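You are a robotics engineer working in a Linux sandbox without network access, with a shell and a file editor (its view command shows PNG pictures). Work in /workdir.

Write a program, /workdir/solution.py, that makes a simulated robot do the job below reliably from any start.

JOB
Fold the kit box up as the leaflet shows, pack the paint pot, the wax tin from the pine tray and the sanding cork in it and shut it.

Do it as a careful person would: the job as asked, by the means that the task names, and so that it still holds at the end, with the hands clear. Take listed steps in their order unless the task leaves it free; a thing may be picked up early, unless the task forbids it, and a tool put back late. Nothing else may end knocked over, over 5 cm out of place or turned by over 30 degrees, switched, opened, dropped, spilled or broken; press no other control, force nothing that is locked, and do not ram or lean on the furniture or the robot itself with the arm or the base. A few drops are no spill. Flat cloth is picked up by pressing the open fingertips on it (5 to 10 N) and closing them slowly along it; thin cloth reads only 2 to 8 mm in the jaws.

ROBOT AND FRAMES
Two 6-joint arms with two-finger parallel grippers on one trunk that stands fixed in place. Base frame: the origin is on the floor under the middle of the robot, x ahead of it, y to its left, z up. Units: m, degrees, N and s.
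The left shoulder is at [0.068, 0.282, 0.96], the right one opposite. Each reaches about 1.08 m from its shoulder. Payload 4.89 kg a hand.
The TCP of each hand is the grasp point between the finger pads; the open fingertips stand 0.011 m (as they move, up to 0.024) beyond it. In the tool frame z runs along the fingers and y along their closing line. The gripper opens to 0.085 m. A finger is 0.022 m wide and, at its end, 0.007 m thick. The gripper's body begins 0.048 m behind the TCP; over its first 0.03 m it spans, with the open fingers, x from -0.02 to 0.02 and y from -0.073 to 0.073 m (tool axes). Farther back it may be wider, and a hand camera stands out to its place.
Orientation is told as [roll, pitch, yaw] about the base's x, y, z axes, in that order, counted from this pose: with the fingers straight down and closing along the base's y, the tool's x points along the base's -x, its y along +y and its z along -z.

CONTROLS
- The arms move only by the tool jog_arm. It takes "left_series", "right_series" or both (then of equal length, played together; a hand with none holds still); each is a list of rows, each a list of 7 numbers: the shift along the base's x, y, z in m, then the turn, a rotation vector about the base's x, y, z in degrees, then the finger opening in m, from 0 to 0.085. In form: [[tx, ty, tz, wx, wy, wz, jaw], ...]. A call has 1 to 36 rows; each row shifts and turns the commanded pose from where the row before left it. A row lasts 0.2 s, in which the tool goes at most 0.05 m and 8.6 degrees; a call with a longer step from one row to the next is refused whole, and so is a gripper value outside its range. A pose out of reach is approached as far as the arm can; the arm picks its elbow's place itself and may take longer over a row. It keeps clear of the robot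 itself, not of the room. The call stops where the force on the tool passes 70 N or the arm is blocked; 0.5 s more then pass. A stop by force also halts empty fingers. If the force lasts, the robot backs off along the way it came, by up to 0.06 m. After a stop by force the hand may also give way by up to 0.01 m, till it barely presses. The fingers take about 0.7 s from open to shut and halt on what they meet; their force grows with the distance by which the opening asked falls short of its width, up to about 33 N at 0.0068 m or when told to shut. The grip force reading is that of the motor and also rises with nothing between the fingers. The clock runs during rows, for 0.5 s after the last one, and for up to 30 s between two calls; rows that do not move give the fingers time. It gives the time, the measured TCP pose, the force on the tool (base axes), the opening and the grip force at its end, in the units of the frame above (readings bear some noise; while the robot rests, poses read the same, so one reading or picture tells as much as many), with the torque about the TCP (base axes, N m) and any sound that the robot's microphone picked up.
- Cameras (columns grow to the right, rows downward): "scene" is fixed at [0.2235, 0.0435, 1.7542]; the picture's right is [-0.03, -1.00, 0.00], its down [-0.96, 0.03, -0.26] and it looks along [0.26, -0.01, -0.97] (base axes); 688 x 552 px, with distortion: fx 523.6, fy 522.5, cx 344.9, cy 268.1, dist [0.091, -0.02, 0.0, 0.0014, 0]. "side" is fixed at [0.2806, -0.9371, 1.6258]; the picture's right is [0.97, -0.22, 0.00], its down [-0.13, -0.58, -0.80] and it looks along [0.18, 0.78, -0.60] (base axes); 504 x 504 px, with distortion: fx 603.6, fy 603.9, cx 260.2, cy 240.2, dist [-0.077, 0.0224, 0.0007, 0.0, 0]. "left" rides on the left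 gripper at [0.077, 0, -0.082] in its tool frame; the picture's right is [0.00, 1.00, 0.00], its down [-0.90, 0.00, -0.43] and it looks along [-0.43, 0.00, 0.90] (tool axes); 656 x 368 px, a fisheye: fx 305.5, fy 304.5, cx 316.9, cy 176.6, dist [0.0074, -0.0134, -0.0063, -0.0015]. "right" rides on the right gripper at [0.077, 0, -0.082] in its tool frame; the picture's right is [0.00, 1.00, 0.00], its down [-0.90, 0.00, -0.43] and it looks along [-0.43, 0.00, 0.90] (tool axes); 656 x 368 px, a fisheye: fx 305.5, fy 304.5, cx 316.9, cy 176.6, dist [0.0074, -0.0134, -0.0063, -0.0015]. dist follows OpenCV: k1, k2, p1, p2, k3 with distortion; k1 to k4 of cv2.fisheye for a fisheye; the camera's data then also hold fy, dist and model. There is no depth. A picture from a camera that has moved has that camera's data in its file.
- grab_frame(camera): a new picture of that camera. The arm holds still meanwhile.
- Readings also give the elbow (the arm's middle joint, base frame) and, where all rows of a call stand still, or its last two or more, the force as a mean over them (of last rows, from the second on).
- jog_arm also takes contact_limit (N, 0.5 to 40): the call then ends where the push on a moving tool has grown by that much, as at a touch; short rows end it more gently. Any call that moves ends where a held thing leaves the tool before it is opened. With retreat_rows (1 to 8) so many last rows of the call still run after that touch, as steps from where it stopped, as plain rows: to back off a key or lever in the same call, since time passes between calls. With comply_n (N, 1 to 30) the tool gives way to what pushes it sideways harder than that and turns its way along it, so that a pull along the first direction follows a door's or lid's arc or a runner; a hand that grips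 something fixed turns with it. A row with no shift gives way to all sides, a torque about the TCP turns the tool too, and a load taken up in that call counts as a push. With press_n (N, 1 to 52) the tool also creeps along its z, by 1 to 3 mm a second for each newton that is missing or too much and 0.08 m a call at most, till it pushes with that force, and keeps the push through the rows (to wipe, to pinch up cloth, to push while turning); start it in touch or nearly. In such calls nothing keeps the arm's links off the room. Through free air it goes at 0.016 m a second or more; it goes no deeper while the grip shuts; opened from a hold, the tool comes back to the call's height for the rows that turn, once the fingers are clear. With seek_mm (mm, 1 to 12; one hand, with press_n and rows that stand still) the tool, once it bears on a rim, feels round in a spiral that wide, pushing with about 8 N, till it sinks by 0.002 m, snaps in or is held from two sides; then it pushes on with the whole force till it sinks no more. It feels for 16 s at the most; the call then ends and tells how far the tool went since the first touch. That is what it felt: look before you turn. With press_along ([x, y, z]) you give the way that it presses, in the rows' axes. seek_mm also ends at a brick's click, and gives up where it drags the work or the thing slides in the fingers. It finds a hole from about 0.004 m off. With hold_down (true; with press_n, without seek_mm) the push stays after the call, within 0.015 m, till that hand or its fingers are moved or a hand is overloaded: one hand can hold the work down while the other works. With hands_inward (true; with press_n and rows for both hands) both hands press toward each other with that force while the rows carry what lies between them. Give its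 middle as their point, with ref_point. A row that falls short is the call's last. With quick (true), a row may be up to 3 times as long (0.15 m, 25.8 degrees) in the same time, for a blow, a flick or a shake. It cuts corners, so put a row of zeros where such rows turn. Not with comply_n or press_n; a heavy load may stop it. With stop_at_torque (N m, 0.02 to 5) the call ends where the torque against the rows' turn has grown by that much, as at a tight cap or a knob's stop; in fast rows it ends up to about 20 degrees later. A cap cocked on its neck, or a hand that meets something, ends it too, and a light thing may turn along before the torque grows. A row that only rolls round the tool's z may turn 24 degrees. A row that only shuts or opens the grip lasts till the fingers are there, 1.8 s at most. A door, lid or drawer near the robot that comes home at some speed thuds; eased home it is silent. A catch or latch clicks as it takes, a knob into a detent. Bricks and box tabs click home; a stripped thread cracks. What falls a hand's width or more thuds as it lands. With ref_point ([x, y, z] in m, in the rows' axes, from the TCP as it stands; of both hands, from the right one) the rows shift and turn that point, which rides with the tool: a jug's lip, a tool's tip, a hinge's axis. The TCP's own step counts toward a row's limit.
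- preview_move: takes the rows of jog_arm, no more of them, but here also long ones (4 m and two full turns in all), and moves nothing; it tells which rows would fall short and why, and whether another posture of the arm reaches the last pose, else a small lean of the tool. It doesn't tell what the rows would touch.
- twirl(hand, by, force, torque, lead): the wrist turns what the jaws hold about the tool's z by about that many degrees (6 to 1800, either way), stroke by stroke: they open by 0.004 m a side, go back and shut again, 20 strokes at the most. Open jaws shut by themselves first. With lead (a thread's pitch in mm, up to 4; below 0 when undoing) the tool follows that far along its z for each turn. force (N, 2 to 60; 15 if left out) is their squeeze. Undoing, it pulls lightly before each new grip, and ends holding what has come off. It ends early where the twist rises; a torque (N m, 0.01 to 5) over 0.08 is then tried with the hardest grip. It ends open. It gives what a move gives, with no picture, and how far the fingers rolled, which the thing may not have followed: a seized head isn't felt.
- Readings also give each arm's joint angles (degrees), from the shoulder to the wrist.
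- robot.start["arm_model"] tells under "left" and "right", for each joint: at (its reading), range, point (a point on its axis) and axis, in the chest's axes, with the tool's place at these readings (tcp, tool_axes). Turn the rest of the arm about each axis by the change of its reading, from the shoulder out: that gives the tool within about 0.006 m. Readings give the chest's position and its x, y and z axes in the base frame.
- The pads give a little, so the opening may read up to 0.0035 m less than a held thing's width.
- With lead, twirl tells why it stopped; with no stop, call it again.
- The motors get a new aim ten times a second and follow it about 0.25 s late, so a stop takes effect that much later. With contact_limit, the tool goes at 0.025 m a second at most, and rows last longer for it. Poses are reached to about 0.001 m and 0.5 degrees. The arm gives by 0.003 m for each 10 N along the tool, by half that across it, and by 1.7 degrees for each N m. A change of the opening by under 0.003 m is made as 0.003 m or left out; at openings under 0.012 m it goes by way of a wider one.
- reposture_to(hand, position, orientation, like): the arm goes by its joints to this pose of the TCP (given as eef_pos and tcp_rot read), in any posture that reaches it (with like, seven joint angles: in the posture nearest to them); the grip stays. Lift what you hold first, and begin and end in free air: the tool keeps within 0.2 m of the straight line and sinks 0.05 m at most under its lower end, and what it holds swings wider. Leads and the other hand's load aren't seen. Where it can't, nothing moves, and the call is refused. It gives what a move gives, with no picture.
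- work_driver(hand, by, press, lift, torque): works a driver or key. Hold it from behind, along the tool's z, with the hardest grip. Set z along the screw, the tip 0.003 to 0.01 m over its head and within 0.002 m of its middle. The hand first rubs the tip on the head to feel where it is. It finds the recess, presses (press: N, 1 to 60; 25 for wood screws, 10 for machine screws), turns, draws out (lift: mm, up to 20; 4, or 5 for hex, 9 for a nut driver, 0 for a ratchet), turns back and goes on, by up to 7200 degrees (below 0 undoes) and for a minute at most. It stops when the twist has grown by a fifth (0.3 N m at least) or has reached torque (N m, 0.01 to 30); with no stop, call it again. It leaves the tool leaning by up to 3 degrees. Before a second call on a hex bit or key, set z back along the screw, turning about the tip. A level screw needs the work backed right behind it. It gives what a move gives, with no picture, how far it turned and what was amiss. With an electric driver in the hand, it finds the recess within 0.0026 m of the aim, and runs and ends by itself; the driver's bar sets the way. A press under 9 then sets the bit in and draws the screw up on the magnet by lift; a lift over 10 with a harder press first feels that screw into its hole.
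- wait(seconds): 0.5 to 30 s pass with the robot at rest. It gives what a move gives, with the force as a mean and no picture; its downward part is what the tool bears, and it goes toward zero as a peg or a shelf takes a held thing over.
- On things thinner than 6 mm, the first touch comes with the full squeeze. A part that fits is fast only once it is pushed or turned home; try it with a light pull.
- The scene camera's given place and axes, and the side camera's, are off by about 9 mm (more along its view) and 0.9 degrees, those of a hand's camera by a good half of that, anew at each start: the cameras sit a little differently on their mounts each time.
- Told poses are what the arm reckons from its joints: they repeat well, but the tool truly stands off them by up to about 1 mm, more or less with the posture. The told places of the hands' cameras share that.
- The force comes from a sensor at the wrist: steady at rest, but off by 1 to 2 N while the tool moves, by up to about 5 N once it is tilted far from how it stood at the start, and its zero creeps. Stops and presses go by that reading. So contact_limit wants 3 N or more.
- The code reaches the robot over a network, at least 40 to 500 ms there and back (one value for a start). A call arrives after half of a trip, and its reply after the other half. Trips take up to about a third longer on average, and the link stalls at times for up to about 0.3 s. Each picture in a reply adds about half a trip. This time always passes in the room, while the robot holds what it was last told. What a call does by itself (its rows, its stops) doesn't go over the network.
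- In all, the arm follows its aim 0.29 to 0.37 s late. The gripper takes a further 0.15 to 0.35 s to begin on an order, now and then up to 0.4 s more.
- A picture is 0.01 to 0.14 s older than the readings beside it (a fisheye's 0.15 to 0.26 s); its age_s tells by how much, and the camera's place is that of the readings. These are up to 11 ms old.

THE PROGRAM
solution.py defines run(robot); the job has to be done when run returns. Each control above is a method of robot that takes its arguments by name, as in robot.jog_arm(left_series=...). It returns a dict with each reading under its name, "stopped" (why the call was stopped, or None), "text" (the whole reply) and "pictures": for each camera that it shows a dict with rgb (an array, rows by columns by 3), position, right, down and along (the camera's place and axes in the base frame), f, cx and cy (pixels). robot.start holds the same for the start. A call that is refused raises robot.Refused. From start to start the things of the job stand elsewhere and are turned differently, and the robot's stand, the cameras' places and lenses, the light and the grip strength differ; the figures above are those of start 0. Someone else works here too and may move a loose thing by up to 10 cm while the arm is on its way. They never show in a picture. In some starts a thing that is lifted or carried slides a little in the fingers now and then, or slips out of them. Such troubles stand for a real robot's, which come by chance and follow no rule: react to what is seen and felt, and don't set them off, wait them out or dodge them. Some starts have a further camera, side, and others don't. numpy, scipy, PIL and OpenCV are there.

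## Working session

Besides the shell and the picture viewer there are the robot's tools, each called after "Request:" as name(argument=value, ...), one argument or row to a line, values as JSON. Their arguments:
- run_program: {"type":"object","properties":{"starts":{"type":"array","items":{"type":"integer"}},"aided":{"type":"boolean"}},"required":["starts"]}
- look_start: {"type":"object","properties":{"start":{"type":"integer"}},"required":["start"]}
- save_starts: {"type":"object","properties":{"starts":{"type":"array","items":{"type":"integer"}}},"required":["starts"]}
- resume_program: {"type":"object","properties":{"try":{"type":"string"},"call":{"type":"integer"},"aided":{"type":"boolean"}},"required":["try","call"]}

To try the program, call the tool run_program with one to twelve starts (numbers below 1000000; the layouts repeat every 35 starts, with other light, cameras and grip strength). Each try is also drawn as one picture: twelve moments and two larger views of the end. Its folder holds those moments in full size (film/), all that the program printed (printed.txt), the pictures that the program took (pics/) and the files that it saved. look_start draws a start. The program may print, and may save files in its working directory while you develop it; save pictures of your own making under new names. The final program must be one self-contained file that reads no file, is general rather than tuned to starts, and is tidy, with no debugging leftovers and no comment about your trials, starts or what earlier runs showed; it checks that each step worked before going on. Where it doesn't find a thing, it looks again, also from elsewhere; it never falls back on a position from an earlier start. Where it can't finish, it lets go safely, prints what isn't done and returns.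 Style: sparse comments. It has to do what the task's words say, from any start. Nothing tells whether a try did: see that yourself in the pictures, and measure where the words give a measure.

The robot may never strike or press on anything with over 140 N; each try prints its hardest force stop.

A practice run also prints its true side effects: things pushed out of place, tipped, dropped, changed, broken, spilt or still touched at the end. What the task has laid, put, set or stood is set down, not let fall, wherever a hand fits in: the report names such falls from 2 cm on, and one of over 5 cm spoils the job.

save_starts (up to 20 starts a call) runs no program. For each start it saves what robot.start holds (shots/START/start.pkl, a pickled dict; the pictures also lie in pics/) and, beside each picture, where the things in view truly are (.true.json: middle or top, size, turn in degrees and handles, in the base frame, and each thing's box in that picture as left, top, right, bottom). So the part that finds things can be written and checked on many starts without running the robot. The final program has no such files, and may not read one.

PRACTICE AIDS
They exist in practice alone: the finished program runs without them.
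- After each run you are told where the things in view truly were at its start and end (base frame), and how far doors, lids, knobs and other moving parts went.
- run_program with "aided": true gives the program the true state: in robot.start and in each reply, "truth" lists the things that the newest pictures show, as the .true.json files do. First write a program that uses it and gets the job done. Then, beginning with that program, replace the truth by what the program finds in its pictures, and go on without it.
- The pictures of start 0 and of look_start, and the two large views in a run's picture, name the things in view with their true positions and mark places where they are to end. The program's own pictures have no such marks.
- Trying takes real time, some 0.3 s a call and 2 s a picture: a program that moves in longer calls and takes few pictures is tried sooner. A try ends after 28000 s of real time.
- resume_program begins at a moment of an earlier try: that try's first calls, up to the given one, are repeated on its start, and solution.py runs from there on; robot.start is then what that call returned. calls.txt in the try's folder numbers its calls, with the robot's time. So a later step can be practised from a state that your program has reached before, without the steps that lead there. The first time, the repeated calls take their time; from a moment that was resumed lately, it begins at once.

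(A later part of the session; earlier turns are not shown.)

Request:
run_program(
  starts=[5,15,17,18,19,20,22],
  aided=true,
)

```text
start 5: the program ran to its end; ended at 951 s after 468 calls; force stops 0; side effects: none; picture: runs/051_start5/film.png
truly, at the start (base frame, m): kit box middle [0.472, 0.185, 0.741], turned -108.0 degrees; paint pot middle [0.4, -0.187, 0.756], turned -46.0 degrees; kit box inside top [0.473, 0.184, 0.742], turned -108.0 degrees; wax tin middle [0.455, -0.134, 0.754], turned -46.0 degrees; sanding cork middle [0.511, -0.081, 0.754], turned -46.0 degrees; pine tray middle [0.456, -0.133, 0.746], turned -46.0 degrees; kit box left lid wing middle [0.685, 0.221, 0.741], turned to 0.0 degrees (shut 90.0, open 0.0); kit box left back ear middle [0.596, 0.26, 0.741], turned to 0.0 degrees (shut 90.0, open 0.0); kit box right lid wing middle [0.624, 0.03, 0.741], turned to 0.0 degrees (shut 90.0, open 0.0); kit box right back ear middle [0.529, 0.051, 0.741], turned to 0.0 degrees (shut 90.0, open 0.0); kit box lid middle [0.651, 0.127, 0.741], turned to 0.0 degrees (shut 90.0, open 0.0); kit box left side middle [0.505, 0.29, 0.741], turned to -0.0 degrees (shut 90.0, open 0.0); kit box back wall middle [0.563, 0.155, 0.741], turned to -0.0 degrees (shut 90.0, open 0.0); kit box right side middle [0.438, 0.08, 0.741], turned to -0.0 degrees (shut 90.0, open 0.0); kit box lid flap middle [0.735, 0.1, 0.741], turned to 0.0 degrees (shut 90.0, open 0.0); yellow t-shirt middle [0.989, 0.306, 0.775], its own corners (two of the hem, then the upper outer ends) [[1.013, 0.246, 0.741], [0.966, 0.297, 0.741], [1.0, 0.412, 0.741], [1.028, 0.33, 0.741]], the middle of its top edge [1.01, 0.322, 0.817], 17% lying open
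truly, at the end (base frame, m): kit box middle [0.432, 0.174, 0.741], turned -180.0 degrees; paint pot middle [0.462, 0.202, 0.754], turned -147.0 degrees; kit box inside top [0.432, 0.172, 0.742], turned -180.0 degrees; wax tin middle [0.461, 0.142, 0.752], turned -147.0 degrees; sanding cork middle [0.4, 0.174, 0.752], turned -90.0 degrees; kit box wall top middle [0.432, 0.241, 0.794], turned to 84.1 degrees (shut 90.0, open 0.0); kit box front wall middle [0.432, 0.243, 0.768], turned to 89.5 degrees (shut 90.0, open 0.0); kit box lid flap middle [0.432, 0.235, 0.771], turned to 87.2 degrees (shut 90.0, open 0.0); kit box inner wall middle [0.432, 0.238, 0.768], turned to 95.1 degrees (shut 90.0, open 0.0); kit box right front ear middle [0.378, 0.241, 0.768], turned to 89.6 degrees (shut 90.0, open 0.0); kit box left front ear middle [0.487, 0.241, 0.768], turned to 89.6 degrees (shut 90.0, open 0.0); kit box lid middle [0.432, 0.168, 0.794], turned to 92.6 degrees (shut 90.0, open 0.0); kit box right lid wing middle [0.352, 0.171, 0.773], turned to 88.0 degrees (shut 90.0, open 0.0); kit box left lid wing middle [0.513, 0.172, 0.773], turned to 88.0 degrees (shut 90.0, open 0.0); kit box right side middle [0.349, 0.173, 0.768], turned to 89.3 degrees (shut 90.0, open 0.0); kit box left side middle [0.516, 0.174, 0.768], turned to 89.3 degrees (shut 90.0, open 0.0)
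truly, parts that move: kit box left lid wing turns from 90 (shut) to 0 (open) degrees: 0 at the start, 0 to 145.3 on the way, 88 at the end; kit box left back ear turns from 90 (shut) to 0 (open) degrees: 0 at the start, -23.4 to 154 on the way, 89.5 at the end; kit box right lid wing turns from 90 (shut) to 0 (open) degrees: 0 at the start, 0 to 146.1 on the way, 88 at the end; kit box right back ear turns from 90 (shut) to 0 (open) degrees: 0 at the start, -21 to 154.4 on the way, 89.5 at the end; kit box lid turns from 90 (shut) to 0 (open) degrees: 0 at the start, -0.5 to 92.6 on the way, 92.6 at the end; kit box left side turns from 90 (shut) to 0 (open) degrees: -0 at the start, -0 to 147.5 on the way, 89.3 at the end; kit box back wall turns from 90 (shut) to 0 (open) degrees: -0 at the start, -0.2 to 90.5 on the way, 87.7 at the end; kit box right side turns from 90 (shut) to 0 (open) degrees: -0 at the start, -0 to 146.6 on the way, 89.3 at the end
The box is folded, packed and shut.

start 15: the program ran to its end; ended at 990 s after 491 calls; force stops 0; side effects: none; picture: runs/051_start15/film.png
truly, at the start (base frame, m): kit box middle [0.51, 0.248, 0.741], turned -89.0 degrees; paint pot middle [0.443, -0.152, 0.756], turned 17.0 degrees; kit box inside top [0.511, 0.248, 0.742], turned -89.0 degrees; wax tin middle [0.421, -0.08, 0.754], turned 17.0 degrees; sanding cork middle [0.398, -0.005, 0.754], turned 17.0 degrees; kit box left side middle [0.508, 0.358, 0.741], turned to -0.0 degrees (shut 90.0, open 0.0); kit box back wall middle [0.606, 0.25, 0.741], turned to -0.0 degrees (shut 90.0, open 0.0); kit box left back ear middle [0.603, 0.359, 0.741], turned to 0.0 degrees (shut 90.0, open 0.0); kit box front wall middle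 [0.414, 0.245, 0.741], turned to -0.0 degrees (shut 90.0, open 0.0); pine tray middle [0.42, -0.078, 0.746], turned 17.0 degrees; kit box left front ear middle [0.411, 0.355, 0.741], turned to -0.0 degrees (shut 90.0, open 0.0); kit box right side middle [0.512, 0.137, 0.741], turned to -0.0 degrees (shut 90.0, open 0.0); kit box wall top middle [0.385, 0.245, 0.741], turned to -0.0 degrees (shut 90.0, open 0.0); kit box right back ear middle [0.608, 0.14, 0.741], turned to 0.0 degrees (shut 90.0, open 0.0); kit box inner wall middle [0.356, 0.244, 0.741], turned to 0.0 degrees (shut 90.0, open 0.0); kit box lid middle [0.699, 0.251, 0.741], turned to 0.0 degrees (shut 90.0, open 0.0)
truly, at the end (base frame, m): kit box middle [0.433, 0.174, 0.741], turned -180.0 degrees; paint pot middle [0.464, 0.202, 0.754], turned -28.0 degrees; kit box inside top [0.433, 0.172, 0.742], turned -180.0 degrees; wax tin middle [0.462, 0.141, 0.752], turned -33.0 degrees; sanding cork middle [0.402, 0.175, 0.752], turned -90.0 degrees; kit box wall top middle [0.433, 0.241, 0.794], turned to 84.1 degrees (shut 90.0, open 0.0); kit box front wall middle [0.433, 0.243, 0.768], turned to 89.5 degrees (shut 90.0, open 0.0); kit box lid flap middle [0.433, 0.235, 0.772], turned to 87.6 degrees (shut 90.0, open 0.0); kit box inner wall middle [0.433, 0.238, 0.768], turned to 95.1 degrees (shut 90.0, open 0.0); kit box right front ear middle [0.378, 0.241, 0.768], turned to 89.6 degrees (shut 90.0, open 0.0); kit box left front ear middle [0.487, 0.241, 0.768], turned to 89.6 degrees (shut 90.0, open 0.0); kit box lid middle [0.433, 0.168, 0.794], turned to 92.3 degrees (shut 90.0, open 0.0); kit box right lid wing middle [0.352, 0.171, 0.774], turned to 88.0 degrees (shut 90.0, open 0.0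); kit box left lid wing middle [0.514, 0.171, 0.774], turned to 88.0 degrees (shut 90.0, open 0.0); kit box right side middle [0.349, 0.174, 0.768], turned to 89.3 degrees (shut 90.0, open 0.0); kit box left side middle [0.517, 0.174, 0.768], turned to 89.3 degrees (shut 90.0, open 0.0)
truly, parts that move: kit box left side turns from 90 (shut) to 0 (open) degrees: -0 at the start, -0 to 147.3 on the way, 89.3 at the end; kit box back wall turns from 90 (shut) to 0 (open) degrees: -0 at the start, -0.1 to 90.5 on the way, 87.7 at the end; kit box left back ear turns from 90 (shut) to 0 (open) degrees: 0 at the start, -22.8 to 153.9 on the way, 89.5 at the end; kit box front wall turns from 90 (shut) to 0 (open) degrees: -0 at the start, -0.1 to 90.5 on the way, 89.5 at the end; kit box left front ear turns from 90 (shut) to 0 (open) degrees: -0 at the start, -22.8 to 155.8 on the way, 89.6 at the end; kit box right side turns from 90 (shut) to 0 (open) degrees: -0 at the start, -0 to 147.4 on the way, 89.3 at the end; kit box wall top turns from 90 (shut) to 0 (open) degrees: -0 at the start, -0 to 87.5 on the way, 84.1 at the end; kit box right back ear turns from 90 (shut) to 0 (open) degrees: 0 at the start, -23.1 to 153.8 on the way, 89.5 at the end
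The box is folded, packed and shut.

start 17: the program ran to its end; ended at 1007 s after 465 calls; force stops 0; side effects: none; picture: runs/051_start17/film.png
truly, at the start (base frame, m): kit box middle [0.491, 0.162, 0.741], turned -62.0 degrees; paint pot middle [0.532, -0.097, 0.756], turned 101.0 degrees; kit box inside top [0.492, 0.162, 0.742], turned -62.0 degrees; wax tin middle [0.458, -0.111, 0.754], turned 101.0 degrees; sanding cork middle [0.381, -0.126, 0.754], turned 101.0 degrees; kit box left back ear middle [0.523, 0.304, 0.741], turned to 0.0 degrees (shut 90.0, open 0.0); kit box back wall middle [0.575, 0.207, 0.741], turned to -0.0 degrees (shut 90.0, open 0.0); kit box left lid wing middle [0.613, 0.341, 0.741], turned to 0.0 degrees (shut 90.0, open 0.0); kit box left side middle [0.439, 0.259, 0.741], turned to -0.0 degrees (shut 90.0, open 0.0); pine tray middle [0.456, -0.112, 0.746], turned 101.0 degrees; kit box lid middle [0.657, 0.251, 0.741], turned to 0.0 degrees (shut 90.0, open 0.0); kit box left front ear middle [0.354, 0.213, 0.741], turned to -0.0 degrees (shut 90.0, open 0.0); kit box right back ear middle [0.626, 0.11, 0.741], turned to 0.0 degrees (shut 90.0, open 0.0); kit box lid flap middle [0.735, 0.292, 0.741], turned to 0.0 degrees (shut 90.0, open 0.0); kit box right front ear middle [0.457, 0.02, 0.741], turned to -0.0 degrees (shut 90.0, open 0.0); kit box right lid wing middle [0.707, 0.164, 0.741], turned to 0.0 degrees (shut 90.0, open 0.0)
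truly, at the end (base frame, m): kit box middle [0.431, 0.174, 0.741], turned 180.0 degrees; paint pot middle [0.462, 0.202, 0.754], turned 10.0 degrees; kit box inside top [0.431, 0.173, 0.742], turned 180.0 degrees; wax tin middle [0.461, 0.14, 0.752], turned 11.0 degrees; sanding cork middle [0.399, 0.172, 0.752], turned 90.0 degrees; kit box wall top middle [0.431, 0.242, 0.794], turned to 84.2 degrees (shut 90.0, open 0.0); kit box lid flap middle [0.431, 0.236, 0.773], turned to 88.3 degrees (shut 90.0, open 0.0); kit box front wall middle [0.431, 0.244, 0.768], turned to 89.5 degrees (shut 90.0, open 0.0); kit box inner wall middle [0.431, 0.239, 0.768], turned to 95.0 degrees (shut 90.0, open 0.0); kit box right front ear middle [0.377, 0.242, 0.768], turned to 89.6 degrees (shut 90.0, open 0.0); kit box left front ear middle [0.486, 0.242, 0.768], turned to 89.6 degrees (shut 90.0, open 0.0); kit box lid middle [0.431, 0.169, 0.795], turned to 91.5 degrees (shut 90.0, open 0.0); kit box right lid wing middle [0.35, 0.173, 0.774], turned to 88.0 degrees (shut 90.0, open 0.0); kit box left lid wing middle [0.512, 0.172, 0.774], turned to 88.0 degrees (shut 90.0, open 0.0); kit box right side middle [0.347, 0.175, 0.768], turned to 89.2 degrees (shut 90.0, open 0.0); kit box left side middle [0.515, 0.174, 0.768], turned to 89.2 degrees (shut 90.0, open 0.0)
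truly, parts that move: kit box left back ear turns from 90 (shut) to 0 (open) degrees: 0 at the start, -21.7 to 154.5 on the way, 89.8 at the end; kit box back wall turns from 90 (shut) to 0 (open) degrees: -0 at the start, -0.5 to 90.5 on the way, 87.9 at the end; kit box left lid wing turns from 90 (shut) to 0 (open) degrees: 0 at the start, 0 to 145.6 on the way, 88 at the end; kit box left side turns from 90 (shut) to 0 (open) degrees: -0 at the start, -0 to 146.9 on the way, 89.2 at the end; kit box lid turns from 90 (shut) to 0 (open) degrees: 0 at the start, -4.5 to 91.5 on the way, 91.5 at the end; kit box left front ear turns from 90 (shut) to 0 (open) degrees: -0 at the start, -21.8 to 154.9 on the way, 89.6 at the end; kit box right back ear turns from 90 (shut) to 0 (open) degrees: 0 at the start, -15 to 154.7 on the way, 89.8 at the end; kit box lid flap turns from 90 (shut) to 0 (open) degrees: 0 at the start, 0 to 109.5 on the way, 88.3 at the end
The box is folded, packed and shut.

start 18: the program ran to its end; ended at 912 s after 478 calls; force stops 0; side effects: none; picture: runs/051_start18/film.png
truly, at the start (base frame, m): kit box middle [0.385, 0.144, 0.741], turned 10.0 degrees; paint pot middle [0.29, -0.078, 0.756], turned -119.0 degrees; kit box inside top [0.385, 0.146, 0.742], turned 10.0 degrees; wax tin middle [0.356, -0.115, 0.754], turned -119.0 degrees; sanding cork middle [0.424, -0.154, 0.754], turned -119.0 degrees; kit box right side middle [0.494, 0.163, 0.741], turned to -0.0 degrees (shut 90.0, open 0.0); kit box right back ear middle [0.478, 0.257, 0.741], turned to 0.0 degrees (shut 90.0, open 0.0); kit box right front ear middle [0.509, 0.067, 0.741], turned to -0.0 degrees (shut 90.0, open 0.0); kit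 box back wall middle [0.369, 0.239, 0.741], turned to -0.0 degrees (shut 90.0, open 0.0); kit box right lid wing middle [0.452, 0.351, 0.741], turned to 0.0 degrees (shut 90.0, open 0.0); kit box front wall middle [0.401, 0.049, 0.741], turned to -0.0 degrees (shut 90.0, open 0.0); kit box wall top middle [0.406, 0.021, 0.741], turned to -0.0 degrees (shut 90.0, open 0.0); kit box lid middle [0.354, 0.33, 0.741], turned to 0.0 degrees (shut 90.0, open 0.0); kit box inner wall middle [0.411, -0.007, 0.741], turned to 0.0 degrees (shut 90.0, open 0.0); kit box left side middle [0.277, 0.126, 0.741], turned to -0.0 degrees (shut 90.0, open 0.0); kit box left back ear middle [0.261, 0.22, 0.741], turned to 0.0 degrees (shut 90.0, open 0.0)
truly, at the end (base frame, m): kit box middle [0.431, 0.175, 0.741], turned -180.0 degrees; paint pot middle [0.461, 0.204, 0.754], turned 151.0 degrees; kit box inside top [0.431, 0.173, 0.742], turned -180.0 degrees; wax tin middle [0.459, 0.142, 0.752], turned 151.0 degrees; sanding cork middle [0.398, 0.173, 0.752], turned 90.0 degrees; kit box wall top middle [0.431, 0.242, 0.794], turned to 85.6 degrees (shut 90.0, open 0.0); kit box lid flap middle [0.431, 0.236, 0.773], turned to 88.0 degrees (shut 90.0, open 0.0); kit box front wall middle [0.431, 0.244, 0.768], turned to 89.5 degrees (shut 90.0, open 0.0); kit box inner wall middle [0.431, 0.239, 0.768], turned to 93.6 degrees (shut 90.0, open 0.0); kit box left front ear middle [0.485, 0.242, 0.768], turned to 89.6 degrees (shut 90.0, open 0.0); kit box right front ear middle [0.376, 0.242, 0.768], turned to 89.6 degrees (shut 90.0, open 0.0); kit box lid middle [0.431, 0.169, 0.794], turned to 91.8 degrees (shut 90.0, open 0.0); kit box left lid wing middle [0.511, 0.173,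 0.774], turned to 88.0 degrees (shut 90.0, open 0.0); kit box right lid wing middle [0.35, 0.172, 0.774], turned to 88.0 degrees (shut 90.0, open 0.0); kit box left side middle [0.515, 0.175, 0.768], turned to 89.2 degrees (shut 90.0, open 0.0); kit box right side middle [0.347, 0.174, 0.768], turned to 89.2 degrees (shut 90.0, open 0.0)
truly, parts that move: kit box right side turns from 90 (shut) to 0 (open) degrees: -0 at the start, -0 to 146.4 on the way, 89.2 at the end; kit box right back ear turns from 90 (shut) to 0 (open) degrees: 0 at the start, -20.2 to 155.5 on the way, 89.5 at the end; kit box right front ear turns from 90 (shut) to 0 (open) degrees: -0 at the start, -20.2 to 154.2 on the way, 89.6 at the end; kit box back wall turns from 90 (shut) to 0 (open) degrees: -0 at the start, -0.4 to 90.5 on the way, 87.7 at the end; kit box right lid wing turns from 90 (shut) to 0 (open) degrees: 0 at the start, 0 to 146.2 on the way, 88 at the end; kit box front wall turns from 90 (shut) to 0 (open) degrees: -0 at the start, -0 to 90.6 on the way, 89.5 at the end; kit box wall top turns from 90 (shut) to 0 (open) degrees: -0 at the start, -0.3 to 88.9 on the way, 85.6 at the end; kit box lid turns from 90 (shut) to 0 (open) degrees: 0 at the start, -0.8 to 91.8 on the way, 91.8 at the end
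The box is folded, packed and shut.

start 19: the program ran to its end; ended at 1045 s after 475 calls; force stops 0; side effects: none; picture: runs/051_start19/film.png
truly, at the start (base frame, m): kit box middle [0.409, 0.291, 0.741], turned -45.0 degrees; paint pot middle [0.333, -0.113, 0.756], turned -95.0 degrees; kit box inside top [0.41, 0.292, 0.742], turned -45.0 degrees; wax tin middle [0.409, -0.12, 0.754], turned -95.0 degrees; sanding cork middle [0.487, -0.126, 0.754], turned -95.0 degrees; kit box right lid wing middle [0.616, 0.357, 0.741], turned to 0.0 degrees (shut 90.0, open 0.0); pine tray middle [0.411, -0.12, 0.746], turned -95.0 degrees; kit box right back ear middle [0.554, 0.282, 0.741], turned to 0.0 degrees (shut 90.0, open 0.0); kit box lid middle [0.542, 0.425, 0.741], turned to 0.0 degrees (shut 90.0, open 0.0); kit box back wall middle [0.477, 0.359, 0.741], turned to -0.0 degrees (shut 90.0, open 0.0); kit box right side middle [0.487, 0.214, 0.741], turned to -0.0 degrees (shut 90.0, open 0.0); box leaflet middle [0.892, 0.043, 0.873], turned -88.0 degrees; kit box lid flap middle [0.604, 0.488, 0.741], turned to 0.0 degrees (shut 90.0, open 0.0); kit box left lid wing middle [0.473, 0.498, 0.741], turned to 0.0 degrees (shut 90.0, open 0.0); kit box left back ear middle [0.399, 0.436, 0.741], turned to 0.0 degrees (shut 90.0, open 0.0); kit box right front ear middle [0.419, 0.145, 0.741], turned to -0.0 degrees (shut 90.0, open 0.0)
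truly, at the end (base frame, m): kit box middle [0.431, 0.174, 0.741], turned 180.0 degrees; paint pot middle [0.462, 0.202, 0.754], turned 175.0 degrees; kit box inside top [0.431, 0.173, 0.742], turned 180.0 degrees; wax tin middle [0.462, 0.141, 0.752], turned 175.0 degrees; sanding cork middle [0.399, 0.173, 0.752], turned 90.0 degrees; kit box wall top middle [0.431, 0.241, 0.794], turned to 83.6 degrees (shut 90.0, open 0.0); kit box front wall middle [0.431, 0.244, 0.768], turned to 89.5 degrees (shut 90.0, open 0.0); kit box lid flap middle [0.431, 0.235, 0.772], turned to 87.7 degrees (shut 90.0, open 0.0); kit box inner wall middle [0.431, 0.238, 0.768], turned to 95.6 degrees (shut 90.0, open 0.0); kit box right front ear middle [0.377, 0.241, 0.768], turned to 89.6 degrees (shut 90.0, open 0.0); kit box left front ear middle [0.486, 0.241, 0.768], turned to 89.6 degrees (shut 90.0, open 0.0); kit box lid middle [0.431, 0.168, 0.794], turned to 92.2 degrees (shut 90.0, open 0.0); kit box right lid wing middle [0.35, 0.172, 0.774], turned to 88.0 degrees (shut 90.0, open 0.0); kit box left lid wing middle [0.512, 0.171, 0.774], turned to 88.0 degrees (shut 90.0, open 0.0); kit box right side middle [0.347, 0.174, 0.768], turned to 89.2 degrees (shut 90.0, open 0.0); kit box left side middle [0.515, 0.174, 0.768], turned to 89.2 degrees (shut 90.0, open 0.0)
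truly, parts that move: kit box right lid wing turns from 90 (shut) to 0 (open) degrees: 0 at the start, 0 to 145 on the way, 88 at the end; kit box right back ear turns from 90 (shut) to 0 (open) degrees: 0 at the start, -18.6 to 155 on the way, 89.5 at the end; kit box lid turns from 90 (shut) to 0 (open) degrees: 0 at the start, -2.1 to 92.2 on the way, 92.2 at the end; kit box back wall turns from 90 (shut) to 0 (open) degrees: -0 at the start, -0.2 to 90.5 on the way, 87.7 at the end; kit box right side turns from 90 (shut) to 0 (open) degrees: -0 at the start, -0 to 145.9 on the way, 89.2 at the end; kit box lid flap turns from 90 (shut) to 0 (open) degrees: 0 at the start, 0 to 109.7 on the way, 87.7 at the end; kit box left lid wing turns from 90 (shut) to 0 (open) degrees: 0 at the start, 0 to 148.1 on the way, 88 at the end; kit box left back ear turns from 90 (shut) to 0 (open) degrees: 0 at the start, -21.2 to 154.7 on the way, 89.5 at the end
The box is folded, packed and shut.

start 20: the program ran to its end; ended at 987 s after 463 calls; force stops 0; side effects: none; picture: runs/051_start20/film.png
truly, at the start (base frame, m): kit box middle [0.472, 0.131, 0.741], turned -9.0 degrees; paint pot middle [0.363, -0.113, 0.756], turned -98.0 degrees; kit box inside top [0.473, 0.132, 0.742], turned -9.0 degrees; wax tin middle [0.438, -0.124, 0.754], turned -98.0 degrees; sanding cork middle [0.515, -0.135, 0.754], turned -98.0 degrees; kit box right lid wing middle [0.603, 0.304, 0.741], turned to 0.0 degrees (shut 90.0, open 0.0); kit box right back ear middle [0.596, 0.207, 0.741], turned to 0.0 degrees (shut 90.0, open 0.0); kit box lid middle [0.503, 0.317, 0.741], turned to 0.0 degrees (shut 90.0, open 0.0); kit box back wall middle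 [0.488, 0.226, 0.741], turned to -0.0 degrees (shut 90.0, open 0.0); kit box lid flap middle [0.517, 0.404, 0.741], turned to 0.0 degrees (shut 90.0, open 0.0); kit box right side middle [0.581, 0.113, 0.741], turned to -0.0 degrees (shut 90.0, open 0.0); kit box left lid wing middle [0.405, 0.337, 0.741], turned to 0.0 degrees (shut 90.0, open 0.0); kit box left back ear middle [0.38, 0.243, 0.741], turned to 0.0 degrees (shut 90.0, open 0.0); kit box right front ear middle [0.565, 0.018, 0.741], turned to -0.0 degrees (shut 90.0, open 0.0); kit box left side middle [0.364, 0.149, 0.741], turned to -0.0 degrees (shut 90.0, open 0.0); pine tray middle [0.44, -0.124, 0.746], turned -98.0 degrees
truly, at the end (base frame, m): kit box middle [0.432, 0.175, 0.741], turned 180.0 degrees; paint pot middle [0.464, 0.203, 0.754], turned 172.0 degrees; kit box inside top [0.432, 0.173, 0.742], turned 180.0 degrees; wax tin middle [0.464, 0.144, 0.752], turned 171.0 degrees; sanding cork middle [0.4, 0.173, 0.752], turned 90.0 degrees; kit box wall top middle [0.432, 0.242, 0.794], turned to 84.5 degrees (shut 90.0, open 0.0); kit box front wall middle [0.432, 0.245, 0.768], turned to 89.5 degrees (shut 90.0, open 0.0); kit box lid flap middle [0.432, 0.236, 0.772], turned to 87.6 degrees (shut 90.0, open 0.0); kit box inner wall middle [0.432, 0.239, 0.768], turned to 94.7 degrees (shut 90.0, open 0.0); kit box right front ear middle [0.377, 0.242, 0.768], turned to 89.6 degrees (shut 90.0, open 0.0); kit box left front ear middle [0.487, 0.242, 0.768], turned to 89.6 degrees (shut 90.0, open 0.0); kit box lid middle [0.432, 0.169, 0.794], turned to 92.3 degrees (shut 90.0, open 0.0); kit box right lid wing middle [0.351, 0.173, 0.774], turned to 88.0 degrees (shut 90.0, open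 0.0); kit box left lid wing middle [0.512, 0.172, 0.774], turned to 88.0 degrees (shut 90.0, open 0.0); kit box right side middle [0.348, 0.175, 0.768], turned to 89.3 degrees (shut 90.0, open 0.0); kit box left side middle [0.516, 0.174, 0.768], turned to 89.3 degrees (shut 90.0, open 0.0)
truly, parts that move: kit box right lid wing turns from 90 (shut) to 0 (open) degrees: 0 at the start, 0 to 148.7 on the way, 88 at the end; kit box right back ear turns from 90 (shut) to 0 (open) degrees: 0 at the start, -20.7 to 154.1 on the way, 89.5 at the end; kit box lid turns from 90 (shut) to 0 (open) degrees: 0 at the start, -3.1 to 92.3 on the way, 92.3 at the end; kit box back wall turns from 90 (shut) to 0 (open) degrees: -0 at the start, -0.1 to 90.5 on the way, 87.7 at the end; kit box lid flap turns from 90 (shut) to 0 (open) degrees: 0 at the start, 0 to 110.3 on the way, 87.6 at the end; kit box right side turns from 90 (shut) to 0 (open) degrees: -0 at the start, -0 to 146.6 on the way, 89.3 at the end; kit box left lid wing turns from 90 (shut) to 0 (open) degrees: 0 at the start, 0 to 147.2 on the way, 88 at the end; kit box left back ear turns from 90 (shut) to 0 (open) degrees: 0 at the start, -19.2 to 155 on the way, 89.5 at the end
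The box is folded, packed and shut.

start 22: the program ran to its end; ended at 1026 s after 468 calls; force stops 0; side effects: none; picture: runs/051_start22/film.png
truly, at the start (base frame, m): kit box middle [0.478, 0.219, 0.741], turned -80.0 degrees; paint pot middle [0.338, -0.077, 0.756], turned -112.0 degrees; kit box inside top [0.479, 0.219, 0.742], turned -80.0 degrees; wax tin middle [0.409, -0.105, 0.754], turned -112.0 degrees; sanding cork middle [0.482, -0.134, 0.754], turned -112.0 degrees; kit box left lid wing middle [0.65, 0.351, 0.741], turned to 0.0 degrees (shut 90.0, open 0.0); pine tray middle [0.411, -0.106, 0.746], turned -112.0 degrees; kit box left back ear middle [0.553, 0.344, 0.741], turned to 0.0 degrees (shut 90.0, open 0.0); kit box lid middle [0.664, 0.252, 0.741], turned to 0.0 degrees (shut 90.0, open 0.0); kit box lid flap middle [0.751, 0.267, 0.741], turned to 0.0 degrees (shut 90.0, open 0.0); kit box back wall middle [0.573, 0.236, 0.741], turned to -0.0 degrees (shut 90.0, open 0.0); kit box left side middle [0.459, 0.328, 0.741], turned to -0.0 degrees (shut 90.0, open 0.0); kit box right lid wing middle [0.685, 0.153, 0.741], turned to 0.0 degrees (shut 90.0, open 0.0); kit box right back ear middle [0.591, 0.128, 0.741], turned to 0.0 degrees (shut 90.0, open 0.0); yellow t-shirt middle [0.939, 0.356, 0.775], its own corners (two of the hem, then the upper outer ends) [[0.963, 0.296, 0.741], [0.916, 0.347, 0.741], [0.95, 0.462, 0.741], [0.978, 0.38, 0.741]], the middle of its top edge [0.96, 0.372, 0.817], 17% lying open; kit box right side middle [0.497, 0.111, 0.741], turned to -0.0 degrees (shut 90.0, open 0.0)
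truly, at the end (base frame, m): kit box middle [0.429, 0.173, 0.741], turned 180.0 degrees; paint pot middle [0.462, 0.201, 0.754], turned 158.0 degrees; kit box inside top [0.429, 0.172, 0.742], turned 180.0 degrees; wax tin middle [0.459, 0.138, 0.752], turned 158.0 degrees; sanding cork middle [0.396, 0.172, 0.752], turned 90.0 degrees; kit box wall top middle [0.43, 0.241, 0.794], turned to 83.0 degrees (shut 90.0, open 0.0); kit box front wall middle [0.43, 0.243, 0.768], turned to 89.5 degrees (shut 90.0, open 0.0); kit box lid flap middle [0.43, 0.235, 0.772], turned to 87.8 degrees (shut 90.0, open 0.0); kit box inner wall middle [0.43, 0.238, 0.768], turned to 96.2 degrees (shut 90.0, open 0.0); kit box left front ear middle [0.484, 0.24, 0.768], turned to 89.6 degrees (shut 90.0, open 0.0); kit box right front ear middle [0.375, 0.241, 0.768], turned to 89.6 degrees (shut 90.0, open 0.0); kit box lid middle [0.429, 0.168, 0.794], turned to 92.0 degrees (shut 90.0, open 0.0); kit box left lid wing middle [0.51, 0.171, 0.774], turned to 88.0 degrees (shut 90.0, open 0.0); kit box right lid wing middle [0.349, 0.172, 0.774], turned to 88.0 degrees (shut 90.0, open 0.0); kit box left side middle [0.513, 0.173, 0.768], turned to 89.2 degrees (shut 90.0, open 0.0); kit box right side middle [0.346, 0.174, 0.768], turned to 89.2 degrees (shut 90.0, open 0.0)
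truly, parts that move: kit box left lid wing turns from 90 (shut) to 0 (open) degrees: 0 at the start, 0 to 144.9 on the way, 88 at the end; kit box left back ear turns from 90 (shut) to 0 (open) degrees: 0 at the start, -19.1 to 154.5 on the way, 89.5 at the end; kit box lid turns from 90 (shut) to 0 (open) degrees: 0 at the start, -3.2 to 92 on the way, 92 at the end; kit box lid flap turns from 90 (shut) to 0 (open) degrees: 0 at the start, 0 to 108.9 on the way, 87.8 at the end; kit box back wall turns from 90 (shut) to 0 (open) degrees: -0 at the start, -0.1 to 90.5 on the way, 87.8 at the end; kit box left side turns from 90 (shut) to 0 (open) degrees: -0 at the start, -0 to 146 on the way, 89.2 at the end; kit box right lid wing turns from 90 (shut) to 0 (open) degrees: 0 at the start, 0 to 145.5 on the way, 88 at the end; kit box right back ear turns from 90 (shut) to 0 (open) degrees: 0 at the start, -18.5 to 155.6 on the way, 89.5 at the end
The box is folded, packed and shut.
```

```bash
cd /workdir; cat p1.py p2.py p3.py p4.py > final_051.py; for s in 5 15 17 18 19 20 22; do echo "== $s" $(grep -cE "pick" runs/051_start$s/log.txt); grep -E "TROUBLE|heard|jog_arm" runs/051_start$s/log.txt | cut -c1-200; done; grep -h "pick" runs/051_start15/log.txt
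```

```text
== 5 3
[223 468s] jog_arm  ['heard: click, click']
== 15 3
[249 517s] jog_arm  ['heard: click, click']
== 17 3
[223 493s] jog_arm  ['heard: click, click']
== 18 3
[233 465s] jog_arm  ['heard: click, click']
== 19 3
[232 526s] jog_arm  ['heard: click, click']
== 20 3
[224 492s] jog_arm  ['heard: click, click']
== 22 3
[223 505s] jog_arm  ['heard: click, click']
[399 805s] pick paint pot [ 442.5 -151.3] true (array([ 443., -152.,  757.]), 0) open 45.2
[419 840s] pick wax tin [419.5 -79.3] true (array([420., -80., 756.]), 0) open 51.7
[439 875s] pick sanding cork [398.5  -5.3] true (array([398.,  -5., 756.]), 0) open 44.9
```

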